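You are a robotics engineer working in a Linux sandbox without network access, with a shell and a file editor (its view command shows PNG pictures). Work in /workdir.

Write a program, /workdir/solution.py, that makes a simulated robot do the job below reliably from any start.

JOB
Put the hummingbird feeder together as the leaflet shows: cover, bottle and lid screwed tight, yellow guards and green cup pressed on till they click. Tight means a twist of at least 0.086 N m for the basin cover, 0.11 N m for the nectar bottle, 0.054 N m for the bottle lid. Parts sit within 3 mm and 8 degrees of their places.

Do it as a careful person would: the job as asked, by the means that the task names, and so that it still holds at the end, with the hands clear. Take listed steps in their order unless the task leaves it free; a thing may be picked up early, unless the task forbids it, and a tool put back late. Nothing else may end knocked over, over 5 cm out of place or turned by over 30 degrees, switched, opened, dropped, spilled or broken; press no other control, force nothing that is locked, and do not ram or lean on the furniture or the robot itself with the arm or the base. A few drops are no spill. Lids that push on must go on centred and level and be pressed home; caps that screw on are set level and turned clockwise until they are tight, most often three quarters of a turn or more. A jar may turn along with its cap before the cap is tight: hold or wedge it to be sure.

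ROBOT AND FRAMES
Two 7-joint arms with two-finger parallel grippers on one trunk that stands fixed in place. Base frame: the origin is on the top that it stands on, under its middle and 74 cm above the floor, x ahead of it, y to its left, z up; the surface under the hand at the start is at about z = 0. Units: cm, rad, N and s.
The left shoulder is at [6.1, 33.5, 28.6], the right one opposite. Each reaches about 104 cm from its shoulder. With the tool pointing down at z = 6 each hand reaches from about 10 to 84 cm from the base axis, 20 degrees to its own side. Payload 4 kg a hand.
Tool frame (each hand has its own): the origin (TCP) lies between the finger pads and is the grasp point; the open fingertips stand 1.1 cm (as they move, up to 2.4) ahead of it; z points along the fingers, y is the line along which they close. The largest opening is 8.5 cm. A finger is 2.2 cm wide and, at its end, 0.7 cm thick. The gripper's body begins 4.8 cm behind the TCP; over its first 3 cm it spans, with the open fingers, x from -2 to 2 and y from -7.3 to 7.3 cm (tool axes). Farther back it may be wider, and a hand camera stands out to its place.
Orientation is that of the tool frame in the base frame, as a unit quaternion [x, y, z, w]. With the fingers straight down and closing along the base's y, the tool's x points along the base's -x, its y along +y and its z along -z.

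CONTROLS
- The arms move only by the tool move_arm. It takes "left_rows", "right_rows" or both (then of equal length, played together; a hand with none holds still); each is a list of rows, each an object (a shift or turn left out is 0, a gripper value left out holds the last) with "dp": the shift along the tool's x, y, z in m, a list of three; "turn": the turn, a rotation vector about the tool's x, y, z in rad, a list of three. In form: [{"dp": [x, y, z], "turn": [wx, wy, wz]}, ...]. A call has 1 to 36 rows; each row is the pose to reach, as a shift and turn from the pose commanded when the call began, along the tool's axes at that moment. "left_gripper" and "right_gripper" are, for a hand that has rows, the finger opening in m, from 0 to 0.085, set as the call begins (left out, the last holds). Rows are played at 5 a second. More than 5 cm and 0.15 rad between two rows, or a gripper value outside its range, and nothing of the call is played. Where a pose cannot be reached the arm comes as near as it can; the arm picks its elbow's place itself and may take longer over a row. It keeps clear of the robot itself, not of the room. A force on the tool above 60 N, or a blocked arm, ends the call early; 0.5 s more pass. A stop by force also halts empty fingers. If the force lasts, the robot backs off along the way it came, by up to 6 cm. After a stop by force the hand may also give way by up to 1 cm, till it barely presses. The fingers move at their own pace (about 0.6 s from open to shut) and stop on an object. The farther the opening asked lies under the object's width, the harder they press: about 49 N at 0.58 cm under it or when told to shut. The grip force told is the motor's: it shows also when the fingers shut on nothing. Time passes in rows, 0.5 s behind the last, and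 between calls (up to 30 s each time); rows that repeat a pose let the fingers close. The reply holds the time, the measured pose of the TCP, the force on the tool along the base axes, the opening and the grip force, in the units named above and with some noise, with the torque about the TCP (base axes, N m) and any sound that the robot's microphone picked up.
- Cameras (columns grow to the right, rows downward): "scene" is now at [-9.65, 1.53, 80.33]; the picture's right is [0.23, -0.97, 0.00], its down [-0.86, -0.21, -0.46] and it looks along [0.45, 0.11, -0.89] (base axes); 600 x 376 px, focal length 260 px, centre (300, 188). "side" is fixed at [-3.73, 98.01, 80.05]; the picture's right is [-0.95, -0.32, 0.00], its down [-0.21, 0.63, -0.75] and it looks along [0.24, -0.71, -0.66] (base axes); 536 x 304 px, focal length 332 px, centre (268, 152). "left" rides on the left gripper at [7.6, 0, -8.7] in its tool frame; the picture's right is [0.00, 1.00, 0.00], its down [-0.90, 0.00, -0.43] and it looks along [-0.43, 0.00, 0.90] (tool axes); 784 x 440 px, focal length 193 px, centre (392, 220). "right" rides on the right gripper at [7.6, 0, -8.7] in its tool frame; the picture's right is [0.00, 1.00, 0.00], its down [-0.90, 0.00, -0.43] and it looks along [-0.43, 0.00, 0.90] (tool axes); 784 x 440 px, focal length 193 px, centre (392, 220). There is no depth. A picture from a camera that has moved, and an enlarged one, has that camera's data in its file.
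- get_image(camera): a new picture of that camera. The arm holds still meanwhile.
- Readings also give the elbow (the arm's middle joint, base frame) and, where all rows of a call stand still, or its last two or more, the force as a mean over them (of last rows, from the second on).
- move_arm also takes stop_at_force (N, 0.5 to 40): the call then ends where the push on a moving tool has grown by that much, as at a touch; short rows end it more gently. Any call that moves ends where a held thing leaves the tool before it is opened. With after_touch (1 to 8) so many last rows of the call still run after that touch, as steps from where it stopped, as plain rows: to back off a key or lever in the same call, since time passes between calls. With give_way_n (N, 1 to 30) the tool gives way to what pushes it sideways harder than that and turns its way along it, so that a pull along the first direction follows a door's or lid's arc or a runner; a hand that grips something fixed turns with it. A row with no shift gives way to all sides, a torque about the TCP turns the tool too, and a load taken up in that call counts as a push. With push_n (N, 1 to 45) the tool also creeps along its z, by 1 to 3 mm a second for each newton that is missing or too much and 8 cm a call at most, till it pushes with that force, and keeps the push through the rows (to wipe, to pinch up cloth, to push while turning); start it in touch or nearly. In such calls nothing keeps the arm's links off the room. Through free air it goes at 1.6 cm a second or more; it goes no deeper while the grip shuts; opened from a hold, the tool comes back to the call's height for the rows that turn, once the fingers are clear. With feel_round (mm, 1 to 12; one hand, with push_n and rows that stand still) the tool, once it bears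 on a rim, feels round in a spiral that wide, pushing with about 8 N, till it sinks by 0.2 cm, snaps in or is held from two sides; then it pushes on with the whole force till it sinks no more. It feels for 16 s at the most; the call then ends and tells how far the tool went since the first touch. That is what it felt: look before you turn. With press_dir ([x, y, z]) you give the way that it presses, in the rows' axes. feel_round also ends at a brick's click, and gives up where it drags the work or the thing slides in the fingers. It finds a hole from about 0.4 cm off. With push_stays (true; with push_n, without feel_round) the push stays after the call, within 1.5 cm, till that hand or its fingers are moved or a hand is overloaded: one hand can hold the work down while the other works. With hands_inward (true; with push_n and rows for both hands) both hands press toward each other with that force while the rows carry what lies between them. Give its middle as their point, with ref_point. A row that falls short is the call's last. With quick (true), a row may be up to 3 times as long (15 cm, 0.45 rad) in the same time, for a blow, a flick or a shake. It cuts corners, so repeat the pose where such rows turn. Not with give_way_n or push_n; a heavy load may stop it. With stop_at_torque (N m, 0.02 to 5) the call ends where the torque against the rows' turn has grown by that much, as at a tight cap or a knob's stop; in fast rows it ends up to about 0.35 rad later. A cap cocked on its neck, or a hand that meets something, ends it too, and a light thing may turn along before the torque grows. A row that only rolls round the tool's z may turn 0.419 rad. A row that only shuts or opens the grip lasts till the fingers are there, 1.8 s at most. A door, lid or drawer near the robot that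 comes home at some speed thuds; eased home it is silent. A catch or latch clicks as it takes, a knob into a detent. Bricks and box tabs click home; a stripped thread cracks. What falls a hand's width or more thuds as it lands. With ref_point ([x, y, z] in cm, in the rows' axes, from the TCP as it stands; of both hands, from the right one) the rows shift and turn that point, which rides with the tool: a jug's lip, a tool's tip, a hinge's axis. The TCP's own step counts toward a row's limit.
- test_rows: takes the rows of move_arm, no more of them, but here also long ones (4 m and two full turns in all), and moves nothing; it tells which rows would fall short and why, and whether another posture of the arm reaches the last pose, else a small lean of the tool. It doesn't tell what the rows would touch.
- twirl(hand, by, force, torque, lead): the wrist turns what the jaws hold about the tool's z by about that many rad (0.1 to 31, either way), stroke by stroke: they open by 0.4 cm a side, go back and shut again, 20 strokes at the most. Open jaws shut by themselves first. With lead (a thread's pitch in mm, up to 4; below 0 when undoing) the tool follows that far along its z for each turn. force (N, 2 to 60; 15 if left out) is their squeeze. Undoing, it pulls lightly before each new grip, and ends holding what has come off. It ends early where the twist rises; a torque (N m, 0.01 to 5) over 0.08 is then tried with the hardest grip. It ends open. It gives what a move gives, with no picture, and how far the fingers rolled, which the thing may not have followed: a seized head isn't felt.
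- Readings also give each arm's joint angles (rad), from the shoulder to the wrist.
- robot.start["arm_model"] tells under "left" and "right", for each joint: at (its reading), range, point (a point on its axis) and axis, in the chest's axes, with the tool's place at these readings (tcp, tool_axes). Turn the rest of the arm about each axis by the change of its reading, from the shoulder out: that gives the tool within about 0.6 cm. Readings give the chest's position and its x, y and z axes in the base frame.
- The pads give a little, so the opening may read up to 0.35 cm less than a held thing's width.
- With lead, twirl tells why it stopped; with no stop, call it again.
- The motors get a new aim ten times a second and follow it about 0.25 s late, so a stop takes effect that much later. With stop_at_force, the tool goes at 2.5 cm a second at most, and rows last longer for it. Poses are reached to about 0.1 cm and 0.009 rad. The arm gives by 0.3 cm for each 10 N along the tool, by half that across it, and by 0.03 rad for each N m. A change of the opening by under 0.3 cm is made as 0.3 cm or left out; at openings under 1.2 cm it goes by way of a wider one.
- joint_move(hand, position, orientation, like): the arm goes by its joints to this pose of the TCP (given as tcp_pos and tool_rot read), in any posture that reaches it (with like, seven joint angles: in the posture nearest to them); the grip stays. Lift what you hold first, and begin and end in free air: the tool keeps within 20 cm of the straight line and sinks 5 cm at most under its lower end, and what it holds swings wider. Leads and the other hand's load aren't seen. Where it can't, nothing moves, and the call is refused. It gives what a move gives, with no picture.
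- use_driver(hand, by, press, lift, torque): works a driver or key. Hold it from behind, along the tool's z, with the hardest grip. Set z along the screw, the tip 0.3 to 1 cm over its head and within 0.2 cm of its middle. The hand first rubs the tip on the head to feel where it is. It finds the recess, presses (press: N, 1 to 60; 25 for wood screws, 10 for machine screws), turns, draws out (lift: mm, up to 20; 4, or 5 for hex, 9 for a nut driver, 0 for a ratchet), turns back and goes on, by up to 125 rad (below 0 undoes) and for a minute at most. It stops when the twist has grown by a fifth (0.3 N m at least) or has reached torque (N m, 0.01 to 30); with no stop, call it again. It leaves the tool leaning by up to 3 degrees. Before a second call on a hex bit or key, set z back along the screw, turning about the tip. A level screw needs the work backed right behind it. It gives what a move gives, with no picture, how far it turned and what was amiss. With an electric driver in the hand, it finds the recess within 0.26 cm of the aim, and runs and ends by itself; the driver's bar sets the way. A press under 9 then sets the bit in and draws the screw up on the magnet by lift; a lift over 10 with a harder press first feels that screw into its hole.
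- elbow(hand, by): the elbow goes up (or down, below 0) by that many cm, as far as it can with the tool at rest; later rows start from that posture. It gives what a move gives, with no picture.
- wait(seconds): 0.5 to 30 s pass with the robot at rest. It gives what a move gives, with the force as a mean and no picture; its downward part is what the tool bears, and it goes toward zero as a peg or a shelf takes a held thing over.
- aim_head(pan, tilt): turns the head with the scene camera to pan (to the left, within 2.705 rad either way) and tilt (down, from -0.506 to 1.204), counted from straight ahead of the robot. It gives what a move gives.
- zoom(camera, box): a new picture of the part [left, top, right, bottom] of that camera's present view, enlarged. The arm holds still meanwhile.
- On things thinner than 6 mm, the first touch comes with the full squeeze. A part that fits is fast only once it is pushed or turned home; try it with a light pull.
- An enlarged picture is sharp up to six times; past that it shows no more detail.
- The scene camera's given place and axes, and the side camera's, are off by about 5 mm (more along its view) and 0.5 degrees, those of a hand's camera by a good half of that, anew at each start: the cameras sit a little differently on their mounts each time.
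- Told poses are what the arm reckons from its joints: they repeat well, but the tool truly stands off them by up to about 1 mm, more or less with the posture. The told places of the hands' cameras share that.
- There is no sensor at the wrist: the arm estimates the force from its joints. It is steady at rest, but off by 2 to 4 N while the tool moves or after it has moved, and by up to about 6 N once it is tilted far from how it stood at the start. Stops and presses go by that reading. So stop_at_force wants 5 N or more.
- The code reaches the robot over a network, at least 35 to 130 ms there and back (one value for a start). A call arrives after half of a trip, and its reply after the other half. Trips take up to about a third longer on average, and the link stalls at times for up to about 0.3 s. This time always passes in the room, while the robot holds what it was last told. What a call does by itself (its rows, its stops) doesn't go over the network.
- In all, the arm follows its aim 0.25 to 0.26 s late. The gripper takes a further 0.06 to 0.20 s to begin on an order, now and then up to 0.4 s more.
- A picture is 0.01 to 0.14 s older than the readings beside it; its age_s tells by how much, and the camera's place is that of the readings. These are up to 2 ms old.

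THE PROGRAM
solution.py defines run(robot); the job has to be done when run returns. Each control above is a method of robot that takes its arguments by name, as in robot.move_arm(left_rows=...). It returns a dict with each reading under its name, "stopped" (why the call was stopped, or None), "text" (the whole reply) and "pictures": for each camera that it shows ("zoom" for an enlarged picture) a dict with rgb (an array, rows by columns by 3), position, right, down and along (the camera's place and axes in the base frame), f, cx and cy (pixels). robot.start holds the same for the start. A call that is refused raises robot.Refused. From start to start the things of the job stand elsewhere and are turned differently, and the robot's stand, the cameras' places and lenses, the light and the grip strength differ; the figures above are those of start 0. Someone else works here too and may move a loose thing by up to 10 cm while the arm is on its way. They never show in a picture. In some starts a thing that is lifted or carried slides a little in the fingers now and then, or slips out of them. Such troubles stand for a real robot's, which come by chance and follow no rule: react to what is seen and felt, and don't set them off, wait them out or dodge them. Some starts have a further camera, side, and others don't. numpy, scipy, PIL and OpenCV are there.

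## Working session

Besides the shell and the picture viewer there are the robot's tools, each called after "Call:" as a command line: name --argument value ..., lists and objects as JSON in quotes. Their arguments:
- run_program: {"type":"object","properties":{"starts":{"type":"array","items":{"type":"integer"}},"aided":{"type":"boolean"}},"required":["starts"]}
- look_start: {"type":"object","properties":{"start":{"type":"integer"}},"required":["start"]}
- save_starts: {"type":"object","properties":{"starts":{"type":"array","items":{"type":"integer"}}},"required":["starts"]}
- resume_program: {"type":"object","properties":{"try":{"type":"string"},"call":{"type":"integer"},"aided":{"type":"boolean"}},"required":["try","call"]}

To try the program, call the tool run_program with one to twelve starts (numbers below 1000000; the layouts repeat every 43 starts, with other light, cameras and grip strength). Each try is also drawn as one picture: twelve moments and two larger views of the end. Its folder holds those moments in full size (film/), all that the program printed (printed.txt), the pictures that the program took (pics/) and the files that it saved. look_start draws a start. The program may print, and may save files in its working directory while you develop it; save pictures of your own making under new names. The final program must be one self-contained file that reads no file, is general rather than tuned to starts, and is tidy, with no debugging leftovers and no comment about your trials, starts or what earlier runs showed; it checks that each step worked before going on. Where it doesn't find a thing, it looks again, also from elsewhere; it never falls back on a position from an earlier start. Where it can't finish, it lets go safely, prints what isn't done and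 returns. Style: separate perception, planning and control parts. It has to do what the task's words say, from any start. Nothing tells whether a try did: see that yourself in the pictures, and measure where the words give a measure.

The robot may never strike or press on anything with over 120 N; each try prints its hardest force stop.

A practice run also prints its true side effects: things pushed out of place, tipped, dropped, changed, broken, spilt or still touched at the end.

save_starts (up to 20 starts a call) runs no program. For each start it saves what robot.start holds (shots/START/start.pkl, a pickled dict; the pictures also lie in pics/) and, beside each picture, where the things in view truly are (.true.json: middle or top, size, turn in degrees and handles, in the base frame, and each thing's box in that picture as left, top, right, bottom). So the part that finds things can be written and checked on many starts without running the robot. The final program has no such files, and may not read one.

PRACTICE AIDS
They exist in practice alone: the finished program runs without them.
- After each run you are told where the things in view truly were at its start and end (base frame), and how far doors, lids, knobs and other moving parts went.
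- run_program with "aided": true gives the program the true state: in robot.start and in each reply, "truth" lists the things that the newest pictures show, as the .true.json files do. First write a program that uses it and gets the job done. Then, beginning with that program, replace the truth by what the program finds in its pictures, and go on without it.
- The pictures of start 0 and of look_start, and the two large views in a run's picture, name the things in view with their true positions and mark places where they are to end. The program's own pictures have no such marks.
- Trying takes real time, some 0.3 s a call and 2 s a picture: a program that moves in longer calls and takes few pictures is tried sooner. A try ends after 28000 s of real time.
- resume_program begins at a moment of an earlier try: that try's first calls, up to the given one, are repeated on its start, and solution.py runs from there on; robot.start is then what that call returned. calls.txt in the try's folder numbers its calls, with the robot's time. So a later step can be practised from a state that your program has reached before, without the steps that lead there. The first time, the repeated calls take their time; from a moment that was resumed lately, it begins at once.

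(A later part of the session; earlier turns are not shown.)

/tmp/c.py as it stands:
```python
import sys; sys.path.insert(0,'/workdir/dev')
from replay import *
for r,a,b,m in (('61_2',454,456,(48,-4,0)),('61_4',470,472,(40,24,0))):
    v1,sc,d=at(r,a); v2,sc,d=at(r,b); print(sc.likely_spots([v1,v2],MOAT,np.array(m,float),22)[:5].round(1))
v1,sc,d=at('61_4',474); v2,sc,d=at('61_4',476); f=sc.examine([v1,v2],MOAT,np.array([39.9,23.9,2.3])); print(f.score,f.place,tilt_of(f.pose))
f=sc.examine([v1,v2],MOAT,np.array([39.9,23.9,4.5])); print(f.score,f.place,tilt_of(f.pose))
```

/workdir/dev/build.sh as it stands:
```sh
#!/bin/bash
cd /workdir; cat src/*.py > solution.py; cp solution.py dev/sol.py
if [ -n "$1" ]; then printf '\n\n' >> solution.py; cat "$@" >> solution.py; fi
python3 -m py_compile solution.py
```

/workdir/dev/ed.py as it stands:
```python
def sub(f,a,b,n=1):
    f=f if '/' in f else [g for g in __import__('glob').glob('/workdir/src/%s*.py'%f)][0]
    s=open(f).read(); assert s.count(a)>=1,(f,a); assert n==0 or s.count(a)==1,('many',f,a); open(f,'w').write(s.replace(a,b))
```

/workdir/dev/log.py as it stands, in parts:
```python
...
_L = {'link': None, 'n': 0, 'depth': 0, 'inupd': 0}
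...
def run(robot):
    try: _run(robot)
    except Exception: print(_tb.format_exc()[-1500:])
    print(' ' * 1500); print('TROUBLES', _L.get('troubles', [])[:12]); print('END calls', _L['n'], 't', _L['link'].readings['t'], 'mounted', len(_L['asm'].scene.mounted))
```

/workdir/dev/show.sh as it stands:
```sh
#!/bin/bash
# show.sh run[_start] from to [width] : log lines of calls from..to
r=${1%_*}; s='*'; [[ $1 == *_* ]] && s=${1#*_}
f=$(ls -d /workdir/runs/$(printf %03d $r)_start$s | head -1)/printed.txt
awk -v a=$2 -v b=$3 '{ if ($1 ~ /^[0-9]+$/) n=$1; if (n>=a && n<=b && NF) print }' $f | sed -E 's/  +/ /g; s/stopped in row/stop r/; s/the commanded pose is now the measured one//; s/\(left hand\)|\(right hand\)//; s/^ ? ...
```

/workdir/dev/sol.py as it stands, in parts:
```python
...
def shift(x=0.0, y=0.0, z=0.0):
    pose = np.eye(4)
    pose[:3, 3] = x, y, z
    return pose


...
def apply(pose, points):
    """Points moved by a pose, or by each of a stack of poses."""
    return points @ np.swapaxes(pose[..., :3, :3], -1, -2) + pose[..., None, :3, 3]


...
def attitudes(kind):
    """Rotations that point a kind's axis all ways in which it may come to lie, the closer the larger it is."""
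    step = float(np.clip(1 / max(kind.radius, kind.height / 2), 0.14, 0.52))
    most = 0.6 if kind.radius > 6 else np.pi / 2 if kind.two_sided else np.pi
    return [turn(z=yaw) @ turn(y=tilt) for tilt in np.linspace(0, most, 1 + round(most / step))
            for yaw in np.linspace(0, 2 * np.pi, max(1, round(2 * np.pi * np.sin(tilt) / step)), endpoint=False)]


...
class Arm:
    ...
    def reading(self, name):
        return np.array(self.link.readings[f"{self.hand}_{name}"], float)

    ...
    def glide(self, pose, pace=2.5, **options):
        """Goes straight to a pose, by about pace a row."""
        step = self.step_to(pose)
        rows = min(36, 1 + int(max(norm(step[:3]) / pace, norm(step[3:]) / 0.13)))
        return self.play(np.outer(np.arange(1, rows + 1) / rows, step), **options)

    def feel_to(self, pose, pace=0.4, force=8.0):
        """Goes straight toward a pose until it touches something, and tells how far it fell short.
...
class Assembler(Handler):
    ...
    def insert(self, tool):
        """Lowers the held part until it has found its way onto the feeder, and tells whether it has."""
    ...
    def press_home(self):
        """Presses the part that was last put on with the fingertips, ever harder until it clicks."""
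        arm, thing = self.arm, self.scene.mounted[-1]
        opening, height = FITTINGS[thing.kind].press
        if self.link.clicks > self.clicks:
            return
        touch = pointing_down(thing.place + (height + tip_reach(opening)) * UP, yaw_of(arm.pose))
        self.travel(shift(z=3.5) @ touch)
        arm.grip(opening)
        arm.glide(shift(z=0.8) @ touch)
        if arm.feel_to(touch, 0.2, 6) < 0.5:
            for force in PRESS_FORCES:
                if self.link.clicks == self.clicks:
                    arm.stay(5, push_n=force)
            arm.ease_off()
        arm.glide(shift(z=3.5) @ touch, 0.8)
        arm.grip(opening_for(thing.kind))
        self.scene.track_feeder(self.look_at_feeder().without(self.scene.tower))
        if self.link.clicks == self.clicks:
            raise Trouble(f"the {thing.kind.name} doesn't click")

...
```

```bash
cd /workdir && dev/show.sh 61_4 314 335 170 | awk '!s[$0]++' ; echo ---; dev/show.sh 61_10 114 125 170; echo ---;  dev/show.sh 61_14 46 58 170
```

```text
314 . l 3r [24.95,-13.93,9.2] F [-2.0,-2.0,1.6] Tz 0.04 w 4.92 g 0.0 
314 > track_down ring [ 25. -13.91] z1.30 y0 t0.0 s1.04 TRUE [25.0,-13.9] y179.0 t0 z[1.3,1.7]
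315 . l J [33.29,-3.38,22.07] F [-4.1,-1.0,0.6] Tz 0.04 w 4.92 g 0.0 
317 . l J [11.73,-15.82,22.0] F [-1.1,-2.8,1.5] Tz 0.11 w 4.92 g 0.0 
318 < likely_spots [[24.9,-14.0,1.5],[44.7,-4.1,2.3],[45.2,-9.2,5.1],[42.2,-5.3,5.1]] 
319 . l J [24.41,-4.87,11.48] F [-1.8,-2.2,2.9] Tz 0.08 w 4.92 g 0.0 
321 . l J [16.72,-18.1,11.46] F [-2.7,-0.7,-0.5] Tz 0.16 w 4.92 g 0.0 
322 < examine ring [ 25.01 -14. ] z1.30 y60 t0.0 s0.81 TRUE [25.0,-13.9] y179.0 t0 z[1.3,1.7] 
322 < track_down None ring [ 25.01 -14. ] z1.30 y60 t0.0 s1.04 TRUE [25.0,-13.9] y179.0 t0 z[1.3,1.7] (1.1s cpu)
322 !! TROUBLE close_on the fingers missed the seal ring
322 > empty_hand
322 > mount seal ring
322 > fetch ring [ 25.01 -14. ] z1.30 y60 t0.0 s1.04 TRUE [25.0,-13.9] y179.0 t0 z[1.3,1.7]
322 < next_move Move(left c2.4 lean0 goal None) 
323 . l J [25.09,-14.01,9.26] F [-1.5,0.0,2.0] Tz 0.2 w 4.92 g 0.0 
323 > confirm ring [ 25.01 -14. ] z1.30 y60 t0.0 s1.04 TRUE [25.0,-13.9] y179.0 t0 z[1.3,1.7]
324 < update 
 block [ 25.04 -13.92] z0.00 y-1 t0.0 s1.28 TRUE [25.0,-13.9] y179.0 t0 z[0.0,1.3]
 ring [ 25.03 -13.91] z1.30 y60 t0.0 s1.04 TRUE [25.0,-13.9] y179.0 t0 z[1.3,1.7] missing [] 
324 < next_move Move(left c2.0 lean0 goal None) 
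324 > close_on ring [ 25.03 -13.91] z1.30 y60 t0.0 s1.04 TRUE [25.0,-13.9] y179.0 t0 z[1.3,1.7] P([ 0. -0. 1.96] y-150)
325 . l 1r [24.96,-13.93,9.23] F [-1.2,0.2,1.3] Tz 0.14 w 4.92 g 0.1 
326 . l 9r {saf: 12} [24.97,-13.84,4.91] F [-1.9,-2.0,1.8] Tz 0.15 w 4.92 g 0.1 
327 . l 5r {saf: 10} [25.08,-13.94,3.22] F [-1.1,0.3,2.3] Tz 0.21 w 4.92 g 0.0 
328 . l 6r {gripper: 0.0305} [25.07,-13.94,3.24] F [-1.0,0.0,3.3] Tz 0.18 w 3.08 g 1.6 
329 . l 6r [25.02,-13.92,9.28] F [-0.5,-1.4,-0.3] Tz 0.02 w 3.08 g 0.8 
329 > line_up
330 . l J [25.01,-13.97,12.32] F [-1.9,-1.2,0.7] Tz -0.03 w 3.08 g 1.3 
331 . l J [46.87,-0.26,8.95] F [-2.1,-2.1,0.1] Tz 0.09 w 3.08 g 1.4 
331 > sight_feeder
332 < track_feeder True cover [50.38 -2.2 ] z2.58 y108 t0.0 s1.80 TRUE [50.4,-2.2] y-162.0 t0 z[2.6,5.5] best 0.87 
332 < fit_held ring [46.83 -0.27] z7.01 y123 t0.5 s1.00 TRUE [46.8,-0.3] y-118.0 t0 z[7.0,7.4] in tool [-0.04 0.02 1.94] was [-0.03 -0. 1.94] rot [-0. -0.03 -0. ] 
332 < fit_held ring [46.83 -0.26] z7.00 y123 t0.4 s1.00 TRUE [46.8,-0.3] y-118.0 t0 z[7.0,7.4] in tool [-0.04 0.02 1.95] was [-0.03 -0. 1.94] rot [-0. -0.06 -0. ] 
332 < line_up P([50.43 -2.2 1.94] y-28) 
332 > insert P([50.43 -2.2 1.94] y-28)
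333 . l 2r [50.35,-2.11,8.86] F [-2.0,-1.3,-0.1] Tz 0.05 w 3.08 g 1.8 
334 . l 2r [50.52,-2.31,7.85] F [-0.4,-1.3,-0.3] Tz 0.11 w 3.08 g 1.4 
335 . l 5r [50.42,-2.26,7.8] F [-1.4,-1.3,0.2] Tz 0.09 w 3.08 g 1.7 
---
114 . l 2r {gripper: 0.0357} [35.7,8.86,2.47] F [0.5,-0.7,0.8] Tz 0.07 w 3.57 g 0.0 
115 . l 3r [35.77,8.97,8.57] F [-1.0,-2.3,1.3] Tz 0.06 w 3.57 g 0.1 
115 > track_down flower [35.71 8.93] z0.00 y14 t0.0 s1.80 TRUE [28.9,8.1] y-106.0 t0 z[0.0,0.8]
116 . l J [43.91,19.45,22.02] F [-1.1,-1.9,-0.3] Tz 0.12 w 3.57 g 0.1 
118 . l J [22.47,7.05,21.99] F [-0.3,-2.5,0.6] Tz -0.07 w 3.57 g 0.1 
119 < likely_spots [[28.8,8.2,0.7],[33.2,30.6,3.1],[22.0,-5.6,3.9],[22.8,-6.8,4.7]] 
120 . l J [42.67,32.89,76.14] F [-1.3,-2.7,-2.2] Tz 0.23 w 3.57 g 0.2 
121 . r J [23.75,15.65,10.17] F [0.6,-0.1,-0.6] Tz -0.06 w 1.6 g 0.1 
123 . r J [23.85,0.84,10.19] F [-0.7,-1.1,0.0] Tz -0.12 w 1.6 g 0.0 
124 < examine flower [28.92 8.09] z0.00 y74 t0.0 s0.83 TRUE [28.9,8.1] y-106.0 t0 z[0.0,0.8] 
124 < track_down None flower [28.92 8.09] z0.00 y74 t0.0 s1.80 TRUE [28.9,8.1] y-106.0 t0 z[0.0,0.8] (1.5s cpu)
124 !! TROUBLE close_on the fingers missed the port flower
124 > empty_hand
124 > mount port flower
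124 > fetch flower [30. -4.33] z-0.00 y22 t0.0 s1.32 TRUE [30.0,-4.3] y82.0 t0 z[0.0,0.8]
124 < next_move Move(right c0.2 lean0 goal None) 
125 . r 3r {gripper: 0.0357} [23.77,0.84,10.18] F [-1.2,-0.9,0.9] Tz -0.08 w 3.6 g 0.1 
---
46 . l 9r {saf: 12} [63.38,43.29,4.12] F [-0.7,0.5,0.4] Tz -0.19 w 1.47 g 0.1 
47 . l 4r {saf: 10} [63.49,43.35,3.31] F [0.6,0.7,9.5] Tz -0.01 w 1.52 g 0.2 
48 . l 3r [63.1,43.07,8.0] F [0.8,1.1,1.0] Tz -0.2 w 1.47 g 0.0 
48 > track_down ring [57.43 37.24] z0.00 y-15 t0.0 s1.66 TRUE [58.3,43.6] y120.0 t0 z[0.0,1.0]
49 . l J [59.32,50.56,22.03] F [-0.2,-0.5,0.2] Tz -0.03 w 1.47 g 0.1 
51 . l J [46.88,28.94,22.0] F [1.7,0.2,1.8] Tz -0.03 w 1.47 g 0.1 
52 < likely_spots [[58.4,43.4,0.3],[68.0,53.4,1.1]] 
53 . l J [53.48,53.71,16.97] F [0.4,0.8,0.2] Tz 0.04 w 1.47 g 0.1 
55 . l J [53.38,33.14,17.05] F [-1.3,1.4,0.7] Tz -0.12 w 1.47 g 0.0 
56 < examine ring [58.43 43.58] z0.00 y-15 t0.0 s0.68 TRUE [58.3,43.6] y120.0 t0 z[0.0,1.0] (2.5s cpu)
56 < track_down None ring [58.43 43.58] z0.00 y-15 t0.0 s1.66 TRUE [58.3,43.6] y120.0 t0 z[0.0,1.0] (3.2s cpu)
56 !! TROUBLE close_on the fingers missed the perch ring
56 > empty_hand
56 > mount perch ring
56 > fetch ring [58.43 43.58] z0.00 y-15 t0.0 s1.66 TRUE [58.3,43.6] y120.0 t0 z[0.0,1.0]
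56 < next_move Move(left c0.1 lean0 goal None) 
57 . l J [60.6,35.53,8.54] F [0.9,-1.4,-0.9] Tz -0.08 w 1.47 g 0.0 
57 > confirm ring [58.43 43.58] z0.00 y-15 t0.0 s1.66 TRUE [58.3,43.6] y120.0 t0 z[0.0,1.0]
58 < update 
 ring [58.39 43.66] z0.00 y-15 t0.0 s1.66 TRUE [58.3,43.6] y120.0 t0 z[0.0,1.0] missing [] 
58 < next_move Move(left c0.0 lean0 goal None) 
58 > close_on ring [58.39 43.66] z0.00 y-15 t0.0 s1.66 TRUE [58.3,43.6] y120.0 t0 z[0.0,1.0] P([ 4.19 -7.26 2.59] y30)
```

```bash
cd /workdir && dev/show.sh 61_4 305 314 170 | awk '!s[$0]++'; grep -h -A1 "gripper': 0.0305" runs/061*/printed.txt | sed -E 's/ +/ /g' | cut -c1-150; cat dev/t_stray.py
```

```text
305 . r J [32.74,-7.91,76.12] F [1.0,0.7,-2.4] Tz 0.19 w 2.28 g 0.0 
306 . l 3r {gripper: 0.049} [42.7,32.88,76.11] F [-2.6,-2.9,-0.5] Tz 0.27 w 4.88 g 0.1 
307 . l J [25.52,-13.85,9.29] F [-1.7,0.7,1.7] Tz 0.16 w 4.88 g 0.1 
307 > confirm ring [ 25.57 -13.87] z1.30 y0 t0.0 s1.04 TRUE [25.0,-13.9] y179.0 t0 z[1.3,1.7]
308 < update 
 block [ 25.01 -13.93] z0.00 y-1 t0.0 s1.28 TRUE [25.0,-13.9] y179.0 t0 z[0.0,1.3]
 ring [ 25. -13.91] z1.30 y0 t0.0 s1.04 TRUE [25.0,-13.9] y179.0 t0 z[1.3,1.7] missing [] 
308 < next_move Move(left c0.0 lean0 goal None) 
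308 > close_on ring [ 25. -13.91] z1.30 y0 t0.0 s1.04 TRUE [25.0,-13.9] y179.0 t0 z[1.3,1.7] P([0. 0. 1.96] y-91)
309 . l 1r [25.01,-13.93,9.24] F [-0.7,-0.4,2.3] Tz 0.06 w 4.88 g 0.0 
310 . l 9r {saf: 12} [25.05,-13.89,4.88] F [-3.1,-0.1,2.1] Tz 0.25 w 4.88 g 0.1 
311 . l 5r {saf: 10} [25.04,-13.9,3.27] F [-2.6,-2.0,1.5] Tz 0.08 w 4.88 g 0.1 
312 . l 6r {gripper: 0.0305} [25.04,-13.89,3.29] F [-2.3,-2.0,1.9] Tz 0.06 w 3.13 g 0.6 
313 . l 3r {gripper: 0.049} [25.04,-13.89,3.28] F [-2.4,-2.0,1.3] Tz 0.05 w 4.92 g 0.0 
314 . l 3r [24.95,-13.93,9.2] F [-2.0,-2.0,1.6] Tz 0.04 w 4.92 g 0.0 
314 > track_down ring [ 25. -13.91] z1.30 y0 t0.0 s1.04 TRUE [25.0,-13.9] y179.0 t0 z[1.3,1.7]
 336 538.9 . l 6r {'gripper': 0.0305} [41.03, 0.24, 3.33] F [-1.3, -0.8, 1.8] Tz 0.08 w 2.92 g 2.7 q3,7 -0.021 1.035 
 337 540.5 . l 5r [40.97, 0.16, 9.24] F [-0.1, -2.1, -0.2] Tz -0.04 w 2.89 g 2.2 q3,7 -0.002 1.042 
--
 306 494.6 . r 6r {'gripper': 0.0305} [27.41, 10.36, 3.24] F [0.4, 0.4, -0.6] Tz 0.02 w 3.13 g 1.3 q3,7 0.024 0.742 
 307 496.6 . r 6r [27.43, 10.3, 9.26] F [-0.5, 0.3, -1.7] Tz -0.08 w 3.13 g 0.9 q3,7 0.019 0.73 
--
 335 581.7 . r 6r {'gripper': 0.0305} [41.27, -11.92, 3.37] F [0.8, 0.5, 1.9] Tz 0.13 w 3.15 g 1.8 q3,7 0.003 1.513 
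 336 583.2 . r 5r [41.18, -11.85, 9.19] F [1.0, 0.7, -1.7] Tz -0.14 w 3.15 g 1.3 q3,7 0.026 1.524 
--
 308 559.4 . r 6r {'gripper': 0.0305} [39.21, 5.68, 3.37] F [0.0, 0.3, -1.0] Tz 0.16 w 3.08 g 1.7 q3,7 0.014 -1.089 
 309 561.0 . r 5r [39.1, 5.56, 9.23] F [-0.2, 1.1, -1.7] Tz 0.03 w 3.08 g 1.1 q3,7 0.019 -1.096 
--
 312 520.9 . l 6r {'gripper': 0.0305} [25.04, -13.89, 3.29] F [-2.3, -2.0, 1.9] Tz 0.06 w 3.13 g 0.6 q3,7 -0.028 0.379 
 313 522.4 . l 3r {'gripper': 0.049} [25.04, -13.89, 3.28] F [-2.4, -2.0, 1.3] Tz 0.05 w 4.92 g 0.0 q3,7 -0.028 0.379 
--
 328 543.6 . l 6r {'gripper': 0.0305} [25.07, -13.94, 3.24] F [-1.0, 0.0, 3.3] Tz 0.18 w 3.08 g 1.6 q3,7 -0.037 0.38 
 329 545.3 . l 6r [25.02, -13.92, 9.28] F [-0.5, -1.4, -0.3] Tz 0.02 w 3.08 g 0.8 q3,7 -0.04 0.363 
import sys; sys.path.insert(0,'dev')
from t_plan import *
def chain_text(pl,t):
    txt=''
    for i in range(5):
        m=pl.next_move(t)
        if m is None:
            p=pl.feeder_push(t) if t.middle[2]<2.1 and 'push' not in txt else None
            if p is None: return txt+'FAIL r%.1f'%norm((t.middle-pl.scene.site)[:2])
            txt+='push(r%.1f) '%norm((t.middle-pl.scene.site)[:2]); pl.scene.carry_feeder(shift(*7*p[1][:3,0])); continue
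        if m.goal is None: return txt+'ok'
        txt+='%s%d>%d,%.1f '%(m.hand[0],np.degrees(lean_of(t.pose@m.grasp))+.5,np.degrees(lean_of(m.goal@m.grasp))+.5,finger_lift(m.goal@m.grasp,t.kind)); t.pose=m.goal
    return txt+'LOOP'
for s in map(int,sys.argv[1:]):
    sc,pl,arms=world(s); basin=sc.loose(BASIN)[0]; rng=np.random.default_rng(s)
    m=pl.clear_basin(basin)
    if m: basin.pose=m.goal
    sc.mounted=[basin]
    for k in (RING,COVER): sc.add_to_feeder(sc.loose(k)[0])
    def put(t,p,tilt,z):
        t.pose=shift(p[0],p[1],z)@turn(z=rng.uniform(0,6.28))@turn(y=tilt)@shift(z=-t.kind.height/2); t.come_to_rest()
    def free(t):
        while True:
            p=t.place*(1,1,0)*(a:=rng.uniform())+sc.site*(1-a)+rng.normal(0,5,3)*(1,1,0)
            if min(o.floor_distance(p) for o in sc.things if o is not t)>t.kind.radius+0.3: return p
    t0=time.time(); f=sc.loose(FLOWER)[0]; keep=f.pose; ports=sc.ports(); mid=(ports[0]+ports[1])/2
    for name,(p,tilt,z) in dict(edge=(free(f),np.pi/2,1.5),cover=(sc.site+(mid-sc.site)*1.3,0,4.2),ring=(sc.site+(mid-sc.site)*2.5,0.4,3.3),port=(ports[0]+(0.5,0,0),0.6,5)).items():
        put(f,p,tilt,z); print(s,'flower',name,chain_text(pl,f),'%.0fs'%(time.time()-t0)); t0=time.time()
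    f.pose=keep
    for t in sc.loose(FLOWER): t.pose=standing(sc.seats(FLOWER)[0]); sc.add_to_feeder(t)
    g=sc.loose(GUARD)[0]; keep=g.pose
    for name,tilt,z,where in [('lying',np.pi/2,.75,0)]*2+[('upside',np.pi,.7,0)]*2+[('cov-up',0,4.5,1),('cov-ly',np.pi/2,4.55,1),('cov-ly',np.pi/2,4.55,1),('cov-ud',np.pi,4.5,1)]:
        g.pose=keep; ports=sc.ports(); mid=(ports[0]+ports[1])/2; p=sc.site+(mid-sc.site)*rng.uniform(0.7,1.8) if where else free(g); put(g,p,tilt,z)
        print(s,'guard',name,p[:2].round(),chain_text(pl,g),'%.0fs'%(time.time()-t0)); t0=time.time()
```

```bash
cd /workdir && python3 - <<'EOF'
import sys; sys.path.insert(0,'/workdir/dev')
from ed import sub
sub('20', "grip=(0, 0.2, 3.05, -0.4),", "grip=(0, 0.2, 3.0, -0.4),")
sub('55', 'self.arm.reading("grasp_force") > 0.6', 'self.arm.reading("grasp_force") > 0.35')
sub('30', """for attitude in attitudes(kind)]
    fits = sorted(""", """for attitude in attitudes(kind)]
    if kind.height > 3:
        # The blob of a tall part tells its height poorly, so it is also tried right on the table.
        poses += [shift(z=-apply(pose, kind.surface)[:, 2].min()) @ pose for pose in poses]
    fits = sorted(""")
EOF
dev/build.sh dev/log.py; python3 /tmp/c.py
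```

```text
[[49.3 -0.5  4.7]]
[[39.9 24.2  4.3]
 [22.6 36.1  7.9]
 [56.4 36.8  0.3]]
0.6467186571080693 [40.02176146 24.03949975  0.        ] 1.4901161193847656e-08
0.6469600697173401 [40.02101021 24.03900456  0.        ] 2.1073424255447017e-08
```

```bash
cd /workdir && python3 - <<'EOF'
import sys; sys.path.insert(0,'/workdir/dev')
from ed import sub
sub('60', "        arm.glide(shift(z=3.5) @ touch, 0.8)\n", "        arm.feel_to(shift(z=3.5) @ touch, 0.5, 15)\n")
sub('dev/log.py', "print(' ' * 1500)", "print(' ' * 2200)")
sub('dev/log.py', "_L.get('troubles', [])[:12]", "[t[:46] for t in _L.get('troubles', [])[:8]]")
EOF
dev/build.sh dev/log.py; cp -r src dev/bak/src_062
```

```text
(no output)
```

Call:
run_program --starts '[12,14,2,10,6,7,11,25]' --aided true

```text
start 12: the program ran to its end; ended at 1415 s after 1134 calls; force stops 0; side effects: none; picture: runs/062_start12/film.png
truly, at the start (base frame, cm): feeder basin middle [14.7, 22.0, 1.7], turned -115.0 degrees; perch ring middle [47.0, 27.7, 0.5], turned 23.0 degrees; port flower middle [6.9, 4.6, 0.4], turned 101.0 degrees; port flower middle [35.1, 4.6, 0.4], turned 106.0 degrees; port flower middle [31.8, -10.3, 0.4], turned -22.0 degrees; port flower middle [16.0, -17.0, 0.4], turned -60.0 degrees; seal ring middle [24.9, 12.2, 1.5], turned -107.0 degrees; basin cover middle [64.8, 45.0, 1.5], turned 15.0 degrees; bee guard middle [33.1, 36.1, 0.7], turned 24.0 degrees; bee guard middle [21.3, -17.8, 0.7], turned -144.0 degrees; bee guard middle [20.7, -6.0, 0.7], turned -9.0 degrees; nectar bottle middle [8.9, -5.5, 2.6], turned 36.0 degrees; bottle lid middle [38.1, -18.7, 1.2], turned -26.0 degrees; ant moat middle [-1.1, -16.1, 2.4], turned 148.0 degrees; drying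 block middle [24.9, 12.2, 0.7], turned -107.0 degrees; leaflet middle [66.8, 6.3, 13.3], turned -136.0 degrees
truly, at the end (base frame, cm): feeder basin middle [28.7, -25.5, 1.7], turned -101.0 degrees; perch ring middle [28.6, -25.6, 2.1], turned -15.0 degrees; port flower middle [25.3, -28.3, 4.2], turned -156.0 degrees; port flower middle [25.9, -22.2, 4.2], turned -171.0 degrees; port flower middle [31.6, -28.8, 4.2], turned -92.0 degrees; port flower middle [32.0, -22.7, 4.2], turned -24.0 degrees; seal ring middle [28.7, -25.5, 4.0], turned -95.0 degrees; basin cover middle [28.7, -25.5, 4.0], turned 40.0 degrees; bee guard middle [31.5, -28.9, 5.3], turned 159.0 degrees; bee guard middle [25.8, -22.2, 5.3], turned -150.0 degrees; bee guard middle [25.3, -28.4, 5.3], turned 58.0 degrees; bee guard middle [32.0, -22.7, 5.3], turned -177.0 degrees; nectar bottle middle [10.4, 3.4, 2.6], turned 38.0 degrees; bottle lid middle [47.7, -17.9, 1.2], turned -26.0 degrees; ant moat middle [-1.3, -16.3, 2.4], turned -170.0 degrees
                                                                                                                                                                                                                                                                                                                                                                                                                                                                                                                                                                                                                                                                                                                                                                                                                                                                                                                                                                                                                                                                                                                                                                                                                                                                                                                                                                                                     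                                                                                                                                                                                                                                                                                                                                                                                                                                                                                                                                                                                                                                                                                                                                   
TROUBLES ["144 the port flower isn't where it was between", "162 the port flower isn't where it was between", "180 the port flower isn't where it was between", '182 what the left hand held slipped out of it', '220 what the right hand held slipped out of it', '441 what the left hand held slipped out of it', "451 the nectar bottle can't be brought to the ", "476 the nectar bottle can't be brought to the "]
END calls 1134 t 1415.4 mounted 12

start 14: the program ran to its end; ended at 1479 s after 1486 calls; force stops 0; side effects: none; picture: runs/062_start14/film.png
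truly, at the start (base frame, cm): feeder basin middle [31.0, 29.8, 1.7], turned 21.0 degrees; perch ring middle [57.6, 37.3, 0.5], turned 121.0 degrees; port flower middle [34.1, -5.2, 0.4], turned -7.0 degrees; port flower middle [39.6, 2.7, 0.4], turned 107.0 degrees; port flower middle [13.4, -9.9, 0.4], turned 114.0 degrees; port flower middle [39.2, 18.7, 0.4], turned -75.0 degrees; seal ring middle [27.4, 10.4, 1.5], turned -165.0 degrees; basin cover middle [71.3, 54.7, 1.5], turned 170.0 degrees; bee guard middle [27.3, -19.8, 0.7], turned 10.0 degrees; bee guard middle [29.4, -9.4, 0.7], turned 61.0 degrees; bee guard middle [12.4, 9.3, 0.7], turned 52.0 degrees; nectar bottle middle [4.4, -18.3, 2.6], turned -94.0 degrees; bottle lid middle [21.9, 18.9, 1.2], turned -171.0 degrees; ant moat middle [14.8, 0.7, 2.4], turned 124.0 degrees; drying block middle [27.4, 10.4, 0.7], turned -165.0 degrees; leaflet middle [75.0, 15.6, 13.3], turned -131.0 degrees
truly, at the end (base frame, cm): perch ring middle [46.4, -8.2, 2.1], turned 114.0 degrees; port flower middle [39.3, -10.4, 3.5], turned 5.0 degrees; port flower middle [43.3, -5.1, 4.2], turned 119.0 degrees; port flower middle [43.4, -11.3, 4.2], turned 165.0 degrees; port flower middle [49.5, -5.1, 4.2], turned 124.0 degrees; seal ring middle [27.4, 10.4, 1.5], turned -165.0 degrees; basin cover middle [46.4, -8.2, 4.0], turned 136.0 degrees; nectar bottle middle [4.4, -18.3, 2.6], turned -94.0 degrees; bottle lid middle [21.9, 18.9, 1.2], turned -171.0 degrees; ant moat middle [14.8, 0.7, 2.4], turned 124.0 degrees
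                                                                                                                                                                                                                                                                                                                                                                                                                                                                                                                                                                                                                                                                                                                                                                                                                                                                                                                                                                                                                                                                                                                                                                                                                                                                                                                                                                                                                                                                                                                                                                                                                                                                                                                                                                                                                                                                                                                                                                                                                                                                                                                                                                                         
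TROUBLES ['120 what the left hand held slipped out of it', '141 the port flower is not where it was', '307 the port flower is not where it was', '439 the port flower is not where it was', '569 the port flower is not where it was', '699 the port flower is not where it was', '829 the port flower is not where it was', '961 the port flower is not where it was']
END calls 1486 t 1478.8 mounted 6

start 2: the program ran to its end; ended at 1479 s after 1446 calls; force stops 0; side effects: none; picture: runs/062_start2/film.png
truly, at the start (base frame, cm): feeder basin middle [29.6, 20.5, 1.7], turned 66.0 degrees; perch ring middle [29.7, 42.0, 0.5], turned -18.0 degrees; port flower middle [8.3, -8.2, 0.4], turned -25.0 degrees; port flower middle [17.7, 20.8, 0.4], turned 53.0 degrees; port flower middle [24.1, -10.5, 0.4], turned 26.0 degrees; port flower middle [50.6, -9.5, 0.4], turned 40.0 degrees; seal ring middle [39.2, 5.7, 1.5], turned -104.0 degrees; basin cover middle [31.8, 64.1, 1.5], turned 177.0 degrees; bee guard middle [34.2, -7.7, 0.7], turned -93.0 degrees; bee guard middle [46.2, -14.5, 0.7], turned 165.0 degrees; bee guard middle [18.3, -18.4, 0.7], turned -24.0 degrees; bee guard middle [46.5, -19.3, 0.7], turned -48.0 degrees; nectar bottle middle [23.5, 4.3, 2.6], turned 175.0 degrees; bottle lid middle [46.2, 18.5, 1.2], turned 170.0 degrees; ant moat middle [48.8, -1.0, 2.4], turned -26.0 degrees; leaflet middle [56.7, 49.9, 13.3], turned -98.0 degrees
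truly, at the end (base frame, cm): feeder basin middle [33.7, -22.2, 1.7], turned 14.0 degrees; perch ring middle [33.6, -22.3, 2.1], turned -37.0 degrees; port flower middle [37.6, -23.9, 4.2], turned -23.0 degrees; port flower middle [32.0, -26.2, 4.2], turned 84.0 degrees; port flower middle [35.4, -18.2, 4.2], turned 49.0 degrees; port flower middle [29.7, -20.5, 4.2], turned 79.0 degrees; seal ring middle [34.6, -23.6, 5.8], turned -159.0 degrees; basin cover middle [33.7, -22.2, 4.0], turned 67.0 degrees; bee guard middle [31.9, -26.2, 5.3], turned -44.0 degrees; bee guard middle [37.7, -23.9, 5.3], turned 56.0 degrees; bee guard middle [29.6, -20.5, 5.3], turned -33.0 degrees; bee guard middle [35.4, -18.2, 5.3], turned 145.0 degrees; nectar bottle middle [23.5, 4.3, 2.6], turned 175.0 degrees; bottle lid middle [46.2, 18.5, 1.2], turned 170.0 degrees; ant moat middle [48.8, -1.0, 2.4], turned -26.0 degrees
                                                                                                                                                                                                                                                                                                                                                                                                                                                                                                                                                                                                                                                                                                                                                                                                                                                                                                                                                                                                                                                                                                                                                                                                                                                                                                                                                                                                                                                                                                                               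                                                                                                                                                                                                                                                                                                                                                                                                                                                                                                                                                                                                                    
TROUBLES ['50 what the right hand held slipped out of it', '175 the fingers missed the port flower', "221 the port flower isn't where it was between", "389 the seal ring doesn't sit in its place", "389 the seal ring can't be brought to the feed", "521 the seal ring can't be brought to the feed", "653 the seal ring can't be brought to the feed", "785 the seal ring can't be brought to the feed"]
END calls 1446 t 1478.6 mounted 11

start 10: the program ran to its end; ended at 823 s after 521 calls; force stops 0; side effects: none; picture: runs/062_start10/film.png
truly, at the start (base frame, cm): feeder basin middle [52.5, 0.7, 1.7], turned -94.0 degrees; perch ring middle [72.2, -2.4, 0.5], turned 115.0 degrees; port flower middle [35.7, 9.0, 0.4], turned -106.0 degrees; port flower middle [19.3, 13.4, 0.4], turned -70.0 degrees; port flower middle [30.0, -4.3, 0.4], turned 82.0 degrees; port flower middle [6.0, -8.6, 0.4], turned 75.0 degrees; seal ring middle [41.0, 0.3, 1.5], turned 167.0 degrees; basin cover middle [94.4, 7.7, 1.5], turned -120.0 degrees; bee guard middle [48.6, 15.4, 0.7], turned -93.0 degrees; bee guard middle [54.2, -10.3, 0.7], turned 71.0 degrees; bee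 guard middle [11.9, 8.2, 0.7], turned -24.0 degrees; bee guard middle [19.6, 0.0, 0.7], turned -9.0 degrees; nectar bottle middle [19.2, -7.8, 2.6], turned -142.0 degrees; bottle lid middle [45.0, -25.9, 1.2], turned -72.0 degrees; ant moat middle [20.4, -30.2, 2.4], turned -176.0 degrees; drying block middle [41.0, 0.3, 0.7], turned 167.0 degrees
truly, at the end (base frame, cm): perch ring middle [36.7, 21.7, 2.1], turned 18.0 degrees; port flower middle [32.3, 21.7, 4.2], turned -136.0 degrees; port flower middle [36.7, 17.3, 4.2], turned -166.0 degrees; basin cover middle [36.7, 21.7, 4.0], turned -90.0 degrees; bee guard middle [32.3, 21.7, 5.3], turned 148.0 degrees; bee guard middle [36.7, 17.3, 5.3], turned -32.0 degrees; nectar bottle middle [36.7, 21.7, 10.4], turned -134.0 degrees; bottle lid middle [36.7, 21.7, 17.0], turned 64.0 degrees; ant moat middle [18.3, -34.9, 3.3], turned -174.0 degrees
                                                                                                                                                                                                                                                                                                                                                                                                                                                                                                                                                                                                                                                                                                                                                                                                                                                                                                                                                                                                                                                                                                                                                                                                                                                                                                                                                                                                                                                                                                                                    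                                                                                                                                                                                                                                                                                                                                                                                                                                                                                                                                                                                                                                                     
TROUBLES ['71 what the left hand held slipped out of it', '73 neither arm has room', '103 what the left hand held slipped out of it', "392 the nectar bottle isn't where it was betwe", '483 what the left hand held slipped out of it', '485 neither arm has room', '513 joint_move was refused: it found no way th', '514 joint_move was refused: it found no way th']
END calls 521 t 822.6 mounted 14

start 6: the program ran to its end; ended at 766 s after 447 calls; force stops 0; side effects: none; picture: runs/062_start6/film.png
truly, at the start (base frame, cm): feeder basin middle [18.8, 18.0, 1.7], turned 68.0 degrees; perch ring middle [23.9, 41.8, 0.5], turned 8.0 degrees; port flower middle [30.6, -2.3, 0.4], turned 59.0 degrees; port flower middle [22.6, -14.4, 0.4], turned -86.0 degrees; port flower middle [50.8, 4.5, 0.4], turned 124.0 degrees; port flower middle [54.4, -17.8, 0.4], turned -172.0 degrees; seal ring middle [40.5, -6.8, 1.5], turned -58.0 degrees; basin cover middle [19.9, 60.7, 1.5], turned 92.0 degrees; bee guard middle [52.1, -32.6, 0.7], turned 67.0 degrees; bee guard middle [32.4, 10.6, 0.7], turned 111.0 degrees; bee guard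 middle [42.5, 3.5, 0.7], turned 91.0 degrees; bee guard middle [51.9, -11.1, 0.7], turned 44.0 degrees; nectar bottle middle [27.2, -27.5, 2.6], turned -75.0 degrees; bottle lid middle [42.1, 11.8, 1.2], turned -4.0 degrees; ant moat middle [37.8, -34.0, 2.4], turned 167.0 degrees; drying block middle [40.5, -6.8, 0.7], turned -58.0 degrees
truly, at the end (base frame, cm): feeder basin middle [19.1, 19.1, 1.7], turned -21.0 degrees; perch ring middle [19.2, 19.1, 2.1], turned -76.0 degrees; port flower middle [14.8, 19.6, 4.2], turned 36.0 degrees; port flower middle [18.6, 14.8, 4.2], turned -157.0 degrees; port flower middle [23.4, 18.6, 4.2], turned 157.0 degrees; port flower middle [19.6, 23.4, 4.2], turned -19.0 degrees; seal ring middle [19.1, 19.1, 4.0], turned -52.0 degrees; basin cover middle [19.1, 19.1, 4.0], turned -7.0 degrees; bee guard middle [23.5, 18.6, 5.3], turned -137.0 degrees; bee guard middle [19.6, 23.5, 5.3], turned 60.0 degrees; bee guard middle [18.6, 14.7, 5.3], turned 168.0 degrees; nectar bottle middle [19.1, 19.1, 10.4], turned -135.0 degrees; bottle lid middle [19.1, 19.1, 17.0], turned 49.0 degrees; ant moat middle [19.1, 19.1, 20.5], turned -153.0 degrees
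 446  761.0   < track_feeder True cover [19.21 19.15] z2.58 y-30 t0.0 s0.90 TRUE [19.1, 19.1] y-7.0 t0 z[2.6, 5.5] best 0.88 
 446  761.0  > empty_hand
 447  765.6    . r J  [32.68, -7.94, 76.18] F [-1.4, -3.4, 0.2] Tz 0.15 w 6.44 g 0.0 q3,7 -0.012 0.0 
                                                                                                                                                                                                                                                                                                                                                                                                                                                                                                                                                                                                                                                                                                                                                                                                                                                                                                                                                                                                                                                                                                                                                                                                                                                                                                                                                                                                                                                                                                                                                                                                                                                                                                                                                                                                                                                                                                                                                                                                                                                                                                                                                                                                                                  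                                                      
TROUBLES []
END calls 447 t 765.6 mounted 15

start 7: the program ran to its end; ended at 865 s after 521 calls; force stops 0; side effects: none; picture: runs/062_start7/film.png
truly, at the start (base frame, cm): feeder basin middle [20.9, 27.0, 1.7], turned 177.0 degrees; perch ring middle [26.8, 45.1, 0.5], turned -94.0 degrees; port flower middle [20.7, 14.0, 0.4], turned -156.0 degrees; port flower middle [29.3, 0.4, 0.4], turned -109.0 degrees; port flower middle [21.3, 5.5, 0.4], turned -179.0 degrees; port flower middle [35.5, -9.1, 0.4], turned -94.0 degrees; seal ring middle [38.9, 3.2, 1.5], turned -72.0 degrees; basin cover middle [32.5, 64.2, 1.5], turned 79.0 degrees; bee guard middle [52.1, -8.4, 0.7], turned -70.0 degrees; bee guard middle [41.9, 27.6, 0.7], turned -101.0 degrees; bee guard middle [31.3, 19.3, 0.7], turned -129.0 degrees; bee guard middle [31.6, 8.5, 0.7], turned -64.0 degrees; nectar bottle middle [17.5, -23.3, 2.6], turned -171.0 degrees; bottle lid middle [39.6, 18.0, 1.2], turned 121.0 degrees; ant moat middle [49.0, -17.9, 2.4], turned -79.0 degrees; leaflet middle [57.1, 45.6, 13.3], turned -86.0 degrees
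truly, at the end (base frame, cm): feeder basin middle [55.9, 4.5, 1.7], turned 45.0 degrees; perch ring middle [55.9, 4.5, 2.1], turned 77.0 degrees; port flower middle [57.6, 0.5, 4.2], turned -144.0 degrees; port flower middle [59.9, 6.2, 4.2], turned 161.0 degrees; port flower middle [51.9, 2.8, 4.2], turned 74.0 degrees; port flower middle [54.2, 8.5, 4.2], turned -84.0 degrees; seal ring middle [55.9, 4.5, 4.0], turned -114.0 degrees; basin cover middle [55.9, 4.5, 4.0], turned -67.0 degrees; bee guard middle [51.8, 2.8, 5.3], turned -138.0 degrees; bee guard middle [59.9, 6.2, 5.3], turned 77.0 degrees; bee guard middle [57.6, 0.5, 5.3], turned -74.0 degrees; nectar bottle middle [55.9, 4.5, 10.4], turned -135.0 degrees; bottle lid middle [55.9, 4.5, 17.0], turned 85.0 degrees; ant moat middle [55.9, 4.5, 20.5], turned -162.0 degrees
04] F [-3.1, 0.5, 0.4] Tz -0.46 w 6.36 g 0.1 q3,7 -0.086 -0.003 
                                                                                                                                                                                                                                                                                                                                                                                                                                                                                                                                                                                                                                                                                                                                                                                                                                                                                                                                                                                                                                                                                                                                                                                                                                                                                                                                                                                                                                                                                                                                         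                                                                                                                                                                                                                                                                                                                                                                                                                                                                                                                                                                                                                                                                                                                                               
TROUBLES ['33 what the right hand held slipped out of it', '68 what the left hand held slipped out of it', '344 what the left hand held slipped out of it', '357 the nectar bottle is not where it was']
END calls 521 t 865.3 mounted 15

start 11: the program ran to its end; ended at 827 s after 482 calls; force stops 0; side effects: none; picture: runs/062_start11/film.png
truly, at the start (base frame, cm): feeder basin middle [54.0, 7.8, 1.7], turned 69.0 degrees; perch ring middle [75.5, 7.5, 0.5], turned 84.0 degrees; port flower middle [24.0, -9.4, 0.4], turned -118.0 degrees; port flower middle [26.6, -15.6, 0.4], turned -69.0 degrees; port flower middle [37.4, -4.2, 0.4], turned -127.0 degrees; port flower middle [30.6, -5.6, 0.4], turned -55.0 degrees; seal ring middle [37.3, -16.1, 1.5], turned -179.0 degrees; basin cover middle [96.7, -7.2, 1.5], turned 118.0 degrees; bee guard middle [18.3, 17.0, 0.7], turned 140.0 degrees; bee guard middle [61.2, -11.6, 0.7], turned -92.0 degrees; bee guard middle [18.6, -23.9, 0.7], turned 106.0 degrees; nectar bottle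 middle [32.7, 6.9, 2.6], turned 84.0 degrees; bottle lid middle [37.0, -26.0, 1.2], turned 120.0 degrees; ant moat middle [17.1, 1.7, 2.4], turned -93.0 degrees; drying block middle [37.3, -16.1, 0.7], turned -179.0 degrees; leaflet middle [76.9, -32.3, 13.3], turned 179.0 degrees
truly, at the end (base frame, cm): feeder basin middle [54.6, 7.6, 1.7], turned -31.0 degrees; perch ring middle [54.5, 7.6, 2.1], turned -53.0 degrees; port flower middle [55.3, 3.3, 4.2], turned 118.0 degrees; port flower middle [50.3, 6.9, 4.2], turned 113.0 degrees; port flower middle [53.8, 12.0, 4.2], turned -157.0 degrees; port flower middle [58.9, 8.4, 4.2], turned -152.0 degrees; seal ring middle [54.5, 7.7, 4.0], turned 143.0 degrees; basin cover middle [54.6, 7.6, 4.0], turned 10.0 degrees; bee guard middle [55.3, 3.3, 5.3], turned 107.0 degrees; bee guard middle [58.9, 8.4, 5.3], turned -7.0 degrees; bee guard middle [50.2, 6.9, 5.3], turned -100.0 degrees; bee guard middle [53.8, 12.0, 5.3], turned 41.0 degrees; nectar bottle middle [54.6, 7.6, 10.4], turned -52.0 degrees; bottle lid middle [54.6, 7.6, 17.0], turned -127.0 degrees; ant moat middle [54.6, 7.6, 20.5], turned -108.0 degrees
54.62  7.69] z2.58 y-19 t0.0 s1.79 TRUE [54.6, 7.6] y10.0 t0 z[2.6, 5.5] best 0.83 
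 481  824.2  > empty_hand
 482  827.4    . r J  [32.7, -7.88, 76.07] F [3.8, 0.7, -2.3] Tz 0.08 w 6.4 g 0.1 q3,7 0.01 -0.002 
                                                                                                                                                                                                                                                                                                                                                                                                                                                                                                                                                                                                                                                                                                                                                                                                                                                                                                                                                                                                                                                                                                                                                                                                                                                                                                                                                                                                                                                                                                                                                                                                                                                                                                                                                                                                                                                                                                                                                                                                                                                                                                                                                                                                                                                                                        
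TROUBLES ["339 the seal ring doesn't sit in its place"]
END calls 482 t 827.4 mounted 15

start 25: the program ran to its end; ended at 842 s after 490 calls; force stops 0; side effects: none; picture: runs/062_start25/film.png
truly, at the start (base frame, cm): feeder basin middle [36.0, 23.4, 1.7], turned -142.0 degrees; perch ring middle [44.0, 43.6, 0.5], turned 30.0 degrees; port flower middle [29.0, 32.4, 0.4], turned -108.0 degrees; port flower middle [9.2, 3.2, 0.4], turned -111.0 degrees; port flower middle [18.1, 11.0, 0.4], turned 139.0 degrees; port flower middle [16.9, -12.2, 0.4], turned -67.0 degrees; seal ring middle [32.3, 3.8, 1.5], turned -102.0 degrees; basin cover middle [69.8, 62.4, 1.5], turned 76.0 degrees; bee guard middle [25.9, 11.4, 0.7], turned 40.0 degrees; bee guard middle [53.9, 24.9, 0.7], turned -151.0 degrees; bee guard middle [40.7, 13.1, 0.7], turned 21.0 degrees; nectar bottle middle [46.4, -12.6, 2.6], turned -17.0 degrees; bottle lid middle [19.0, 23.3, 1.2], turned 143.0 degrees; ant moat middle [7.4, -20.4, 2.4], turned -167.0 degrees; drying block middle [32.3, 3.8, 0.7], turned -102.0 degrees; leaflet middle [76.1, 20.8, 13.3], turned -142.0 degrees
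truly, at the end (base frame, cm): feeder basin middle [34.6, 22.1, 1.7], turned 154.0 degrees; perch ring middle [34.6, 22.1, 2.1], turned -94.0 degrees; port flower middle [31.8, 18.7, 4.2], turned 171.0 degrees; port flower middle [31.2, 24.9, 4.2], turned 138.0 degrees; port flower middle [37.9, 19.3, 4.2], turned 117.0 degrees; seal ring middle [34.5, 22.1, 4.0], turned -176.0 degrees; basin cover middle [34.6, 22.1, 4.0], turned 50.0 degrees; bee guard middle [31.2, 24.9, 5.3], turned -42.0 degrees; bee guard middle [38.0, 19.3, 5.3], turned 107.0 degrees; bee guard middle [31.8, 18.7, 5.3], turned -134.0 degrees; nectar bottle middle [34.6, 22.1, 10.4], turned 136.0 degrees; bottle lid middle [34.6, 22.1, 17.0], turned -178.0 degrees; ant moat middle [34.6, 22.1, 20.5], turned -179.0 degrees
66 21.94] z2.58 y24 t0.0 s1.80 TRUE [34.6, 22.1] y50.0 t0 z[2.6, 5.5] best 0.85 
 489  837.3  > empty_hand
 490  842.4    . l J  [42.68, 32.91, 76.11] F [0.7, 1.8, -1.7] Tz -0.17 w 6.39 g 0.0 q3,7 0.185 0.014 
                                                                                                                                                                                                                                                                                                                                                                                                                                                                                                                                                                                                                                                                                                                                                                                                                                                                                                                                                                                                                                                                                                                                                                                                                                                                                                                                                                                                                                   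                                                                                                                                                                                                                                                                                                                                                                                                                                                                                                                                                                                                                                                                                                                                                                                                                                                     
TROUBLES ["336 the seal ring doesn't sit in its place"]
END calls 490 t 842.4 mounted 15
```

```bash
cd /workdir && dev/show.sh 62_12 428 477 150 | awk '!s[$0]++' | grep -v '^ \|update\|survey\|^[0-9]* \. . [0-9]*r' | head -60
```

```text
430 > confirm bottle [16. 2.] z0.00 y150 t0.0 s1.27 TRUE [16.1,2.0] y-33.0 t0 z[0.0,12.5]
431 < next_move Move(left c0.6 lean0 goal None) 
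432 . r J [32.74,-7.92,76.14] F [-0.9,2.5,-1.2] Tz -0.21 w 6.52 g 0.1 stops so far: 1
434 . l J [16.07,1.98,18.29] F [-0.6,-0.3,-0.5] Tz 0.1 w 6.57 g 0.0 stops so far: 1
434 > confirm bottle [16.09 1.98] z0.00 y150 t0.0 s1.27 TRUE [16.1,2.0] y-33.0 t0 z[0.0,12.5]
435 < next_move Move(left c0.0 lean0 goal None) 
435 > close_on bottle [15.99 1.98] z0.00 y150 t0.0 s1.27 TRUE [16.1,2.0] y-33.0 t0 z[0.0,12.5] P([-0. 0. 12.27] y165)
440 > line_up
441 . l J [17.24,-7.61,19.48] F [-0.7,-1.6,-0.8] Tz 0.15 w 4.0 g 0.1 stops so far: 1 | stopped : the held thing left the tool; 
441 !! TROUBLE line_up what the left hand held slipped out of it
441 > empty_hand
443 > track_down bottle [17.28 -7.58] z7.21 y161 t0.5 s1.27 TRUE [10.4,3.4] y38.0 t90 z[-0.9,6.2]
444 . l J [19.17,5.74,21.99] F [-0.5,-0.9,-0.8] Tz -0.05 w 6.52 g 0.1 stops so far: 1
446 . l J [6.71,-15.81,21.96] F [-0.9,-1.4,0.3] Tz 0.06 w 6.52 g 0.1 stops so far: 1
447 < likely_spots [[13.1,-1.3,2.7],[24.2,-18.4,1.9],[21.8,-21.4,0.3],[21.5,-28.9,3.1]] 
448 . l J [14.49,11.23,22.41] F [-2.0,-2.1,0.8] Tz 0.09 w 6.52 g 0.1 stops so far: 1
450 . l J [2.94,-8.72,22.36] F [-0.6,0.0,-1.3] Tz 0.05 w 6.52 g 0.2 stops so far: 1
451 < examine bottle [10.41 3.26] z2.60 y38 t90.0 s0.55 TRUE [10.4,3.4] y38.0 t90 z[-0.9,6.2] (1.2s cpu)
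451 < track_down None bottle [10.41 3.26] z2.60 y38 t90.0 s1.27 TRUE [10.4,3.4] y38.0 t90 z[-0.9,6.2] (1.9s cpu)
451 > mount nectar bottle
451 > fetch bottle [10.41 3.26] z2.60 y38 t90.0 s1.27 TRUE [10.4,3.4] y38.0 t90 z[-0.9,6.2]
451 < next_move None 
451 !! TROUBLE fetch the nectar bottle cant be brought to the feeder
451 > empty_hand
451 > search nectar bottle
452 . l J [3.69,1.31,37.48] F [-0.6,-0.7,-0.6] Tz 0.04 w 6.52 g 0.1 stops so far: 1
453 . l J [42.62,32.9,76.05] F [-1.4,-0.5,-0.7] Tz 0.23 w 6.52 g 0.0 stops so far: 1
474 > fetch bottle [11.05 4.01] z2.60 y128 t90.0 s0.57 TRUE [10.4,3.4] y38.0 t90 z[-0.9,6.2]
474 < next_move Move(left c8.7 lean145 goal [31.41 -0.88 2.6 ]) (1.9s cpu)
475 . l J [13.16,-0.26,10.25] F [3.0,0.8,0.2] Tz 0.6 w 6.52 g 0.0 stops so far: 1
475 > confirm bottle [11.05 4.01] z2.60 y128 t90.0 s0.57 TRUE [10.4,3.4] y38.0 t90 z[-0.9,6.2]
476 < next_move None 
476 !! TROUBLE fetch the nectar bottle cant be brought to the feeder
476 > empty_hand
476 > mount nectar bottle
476 > search nectar bottle
477 . l J [42.71,32.88,76.07] F [-1.8,-0.4,-1.3] Tz 0.2 w 6.52 g 0.2 stops so far: 1
```

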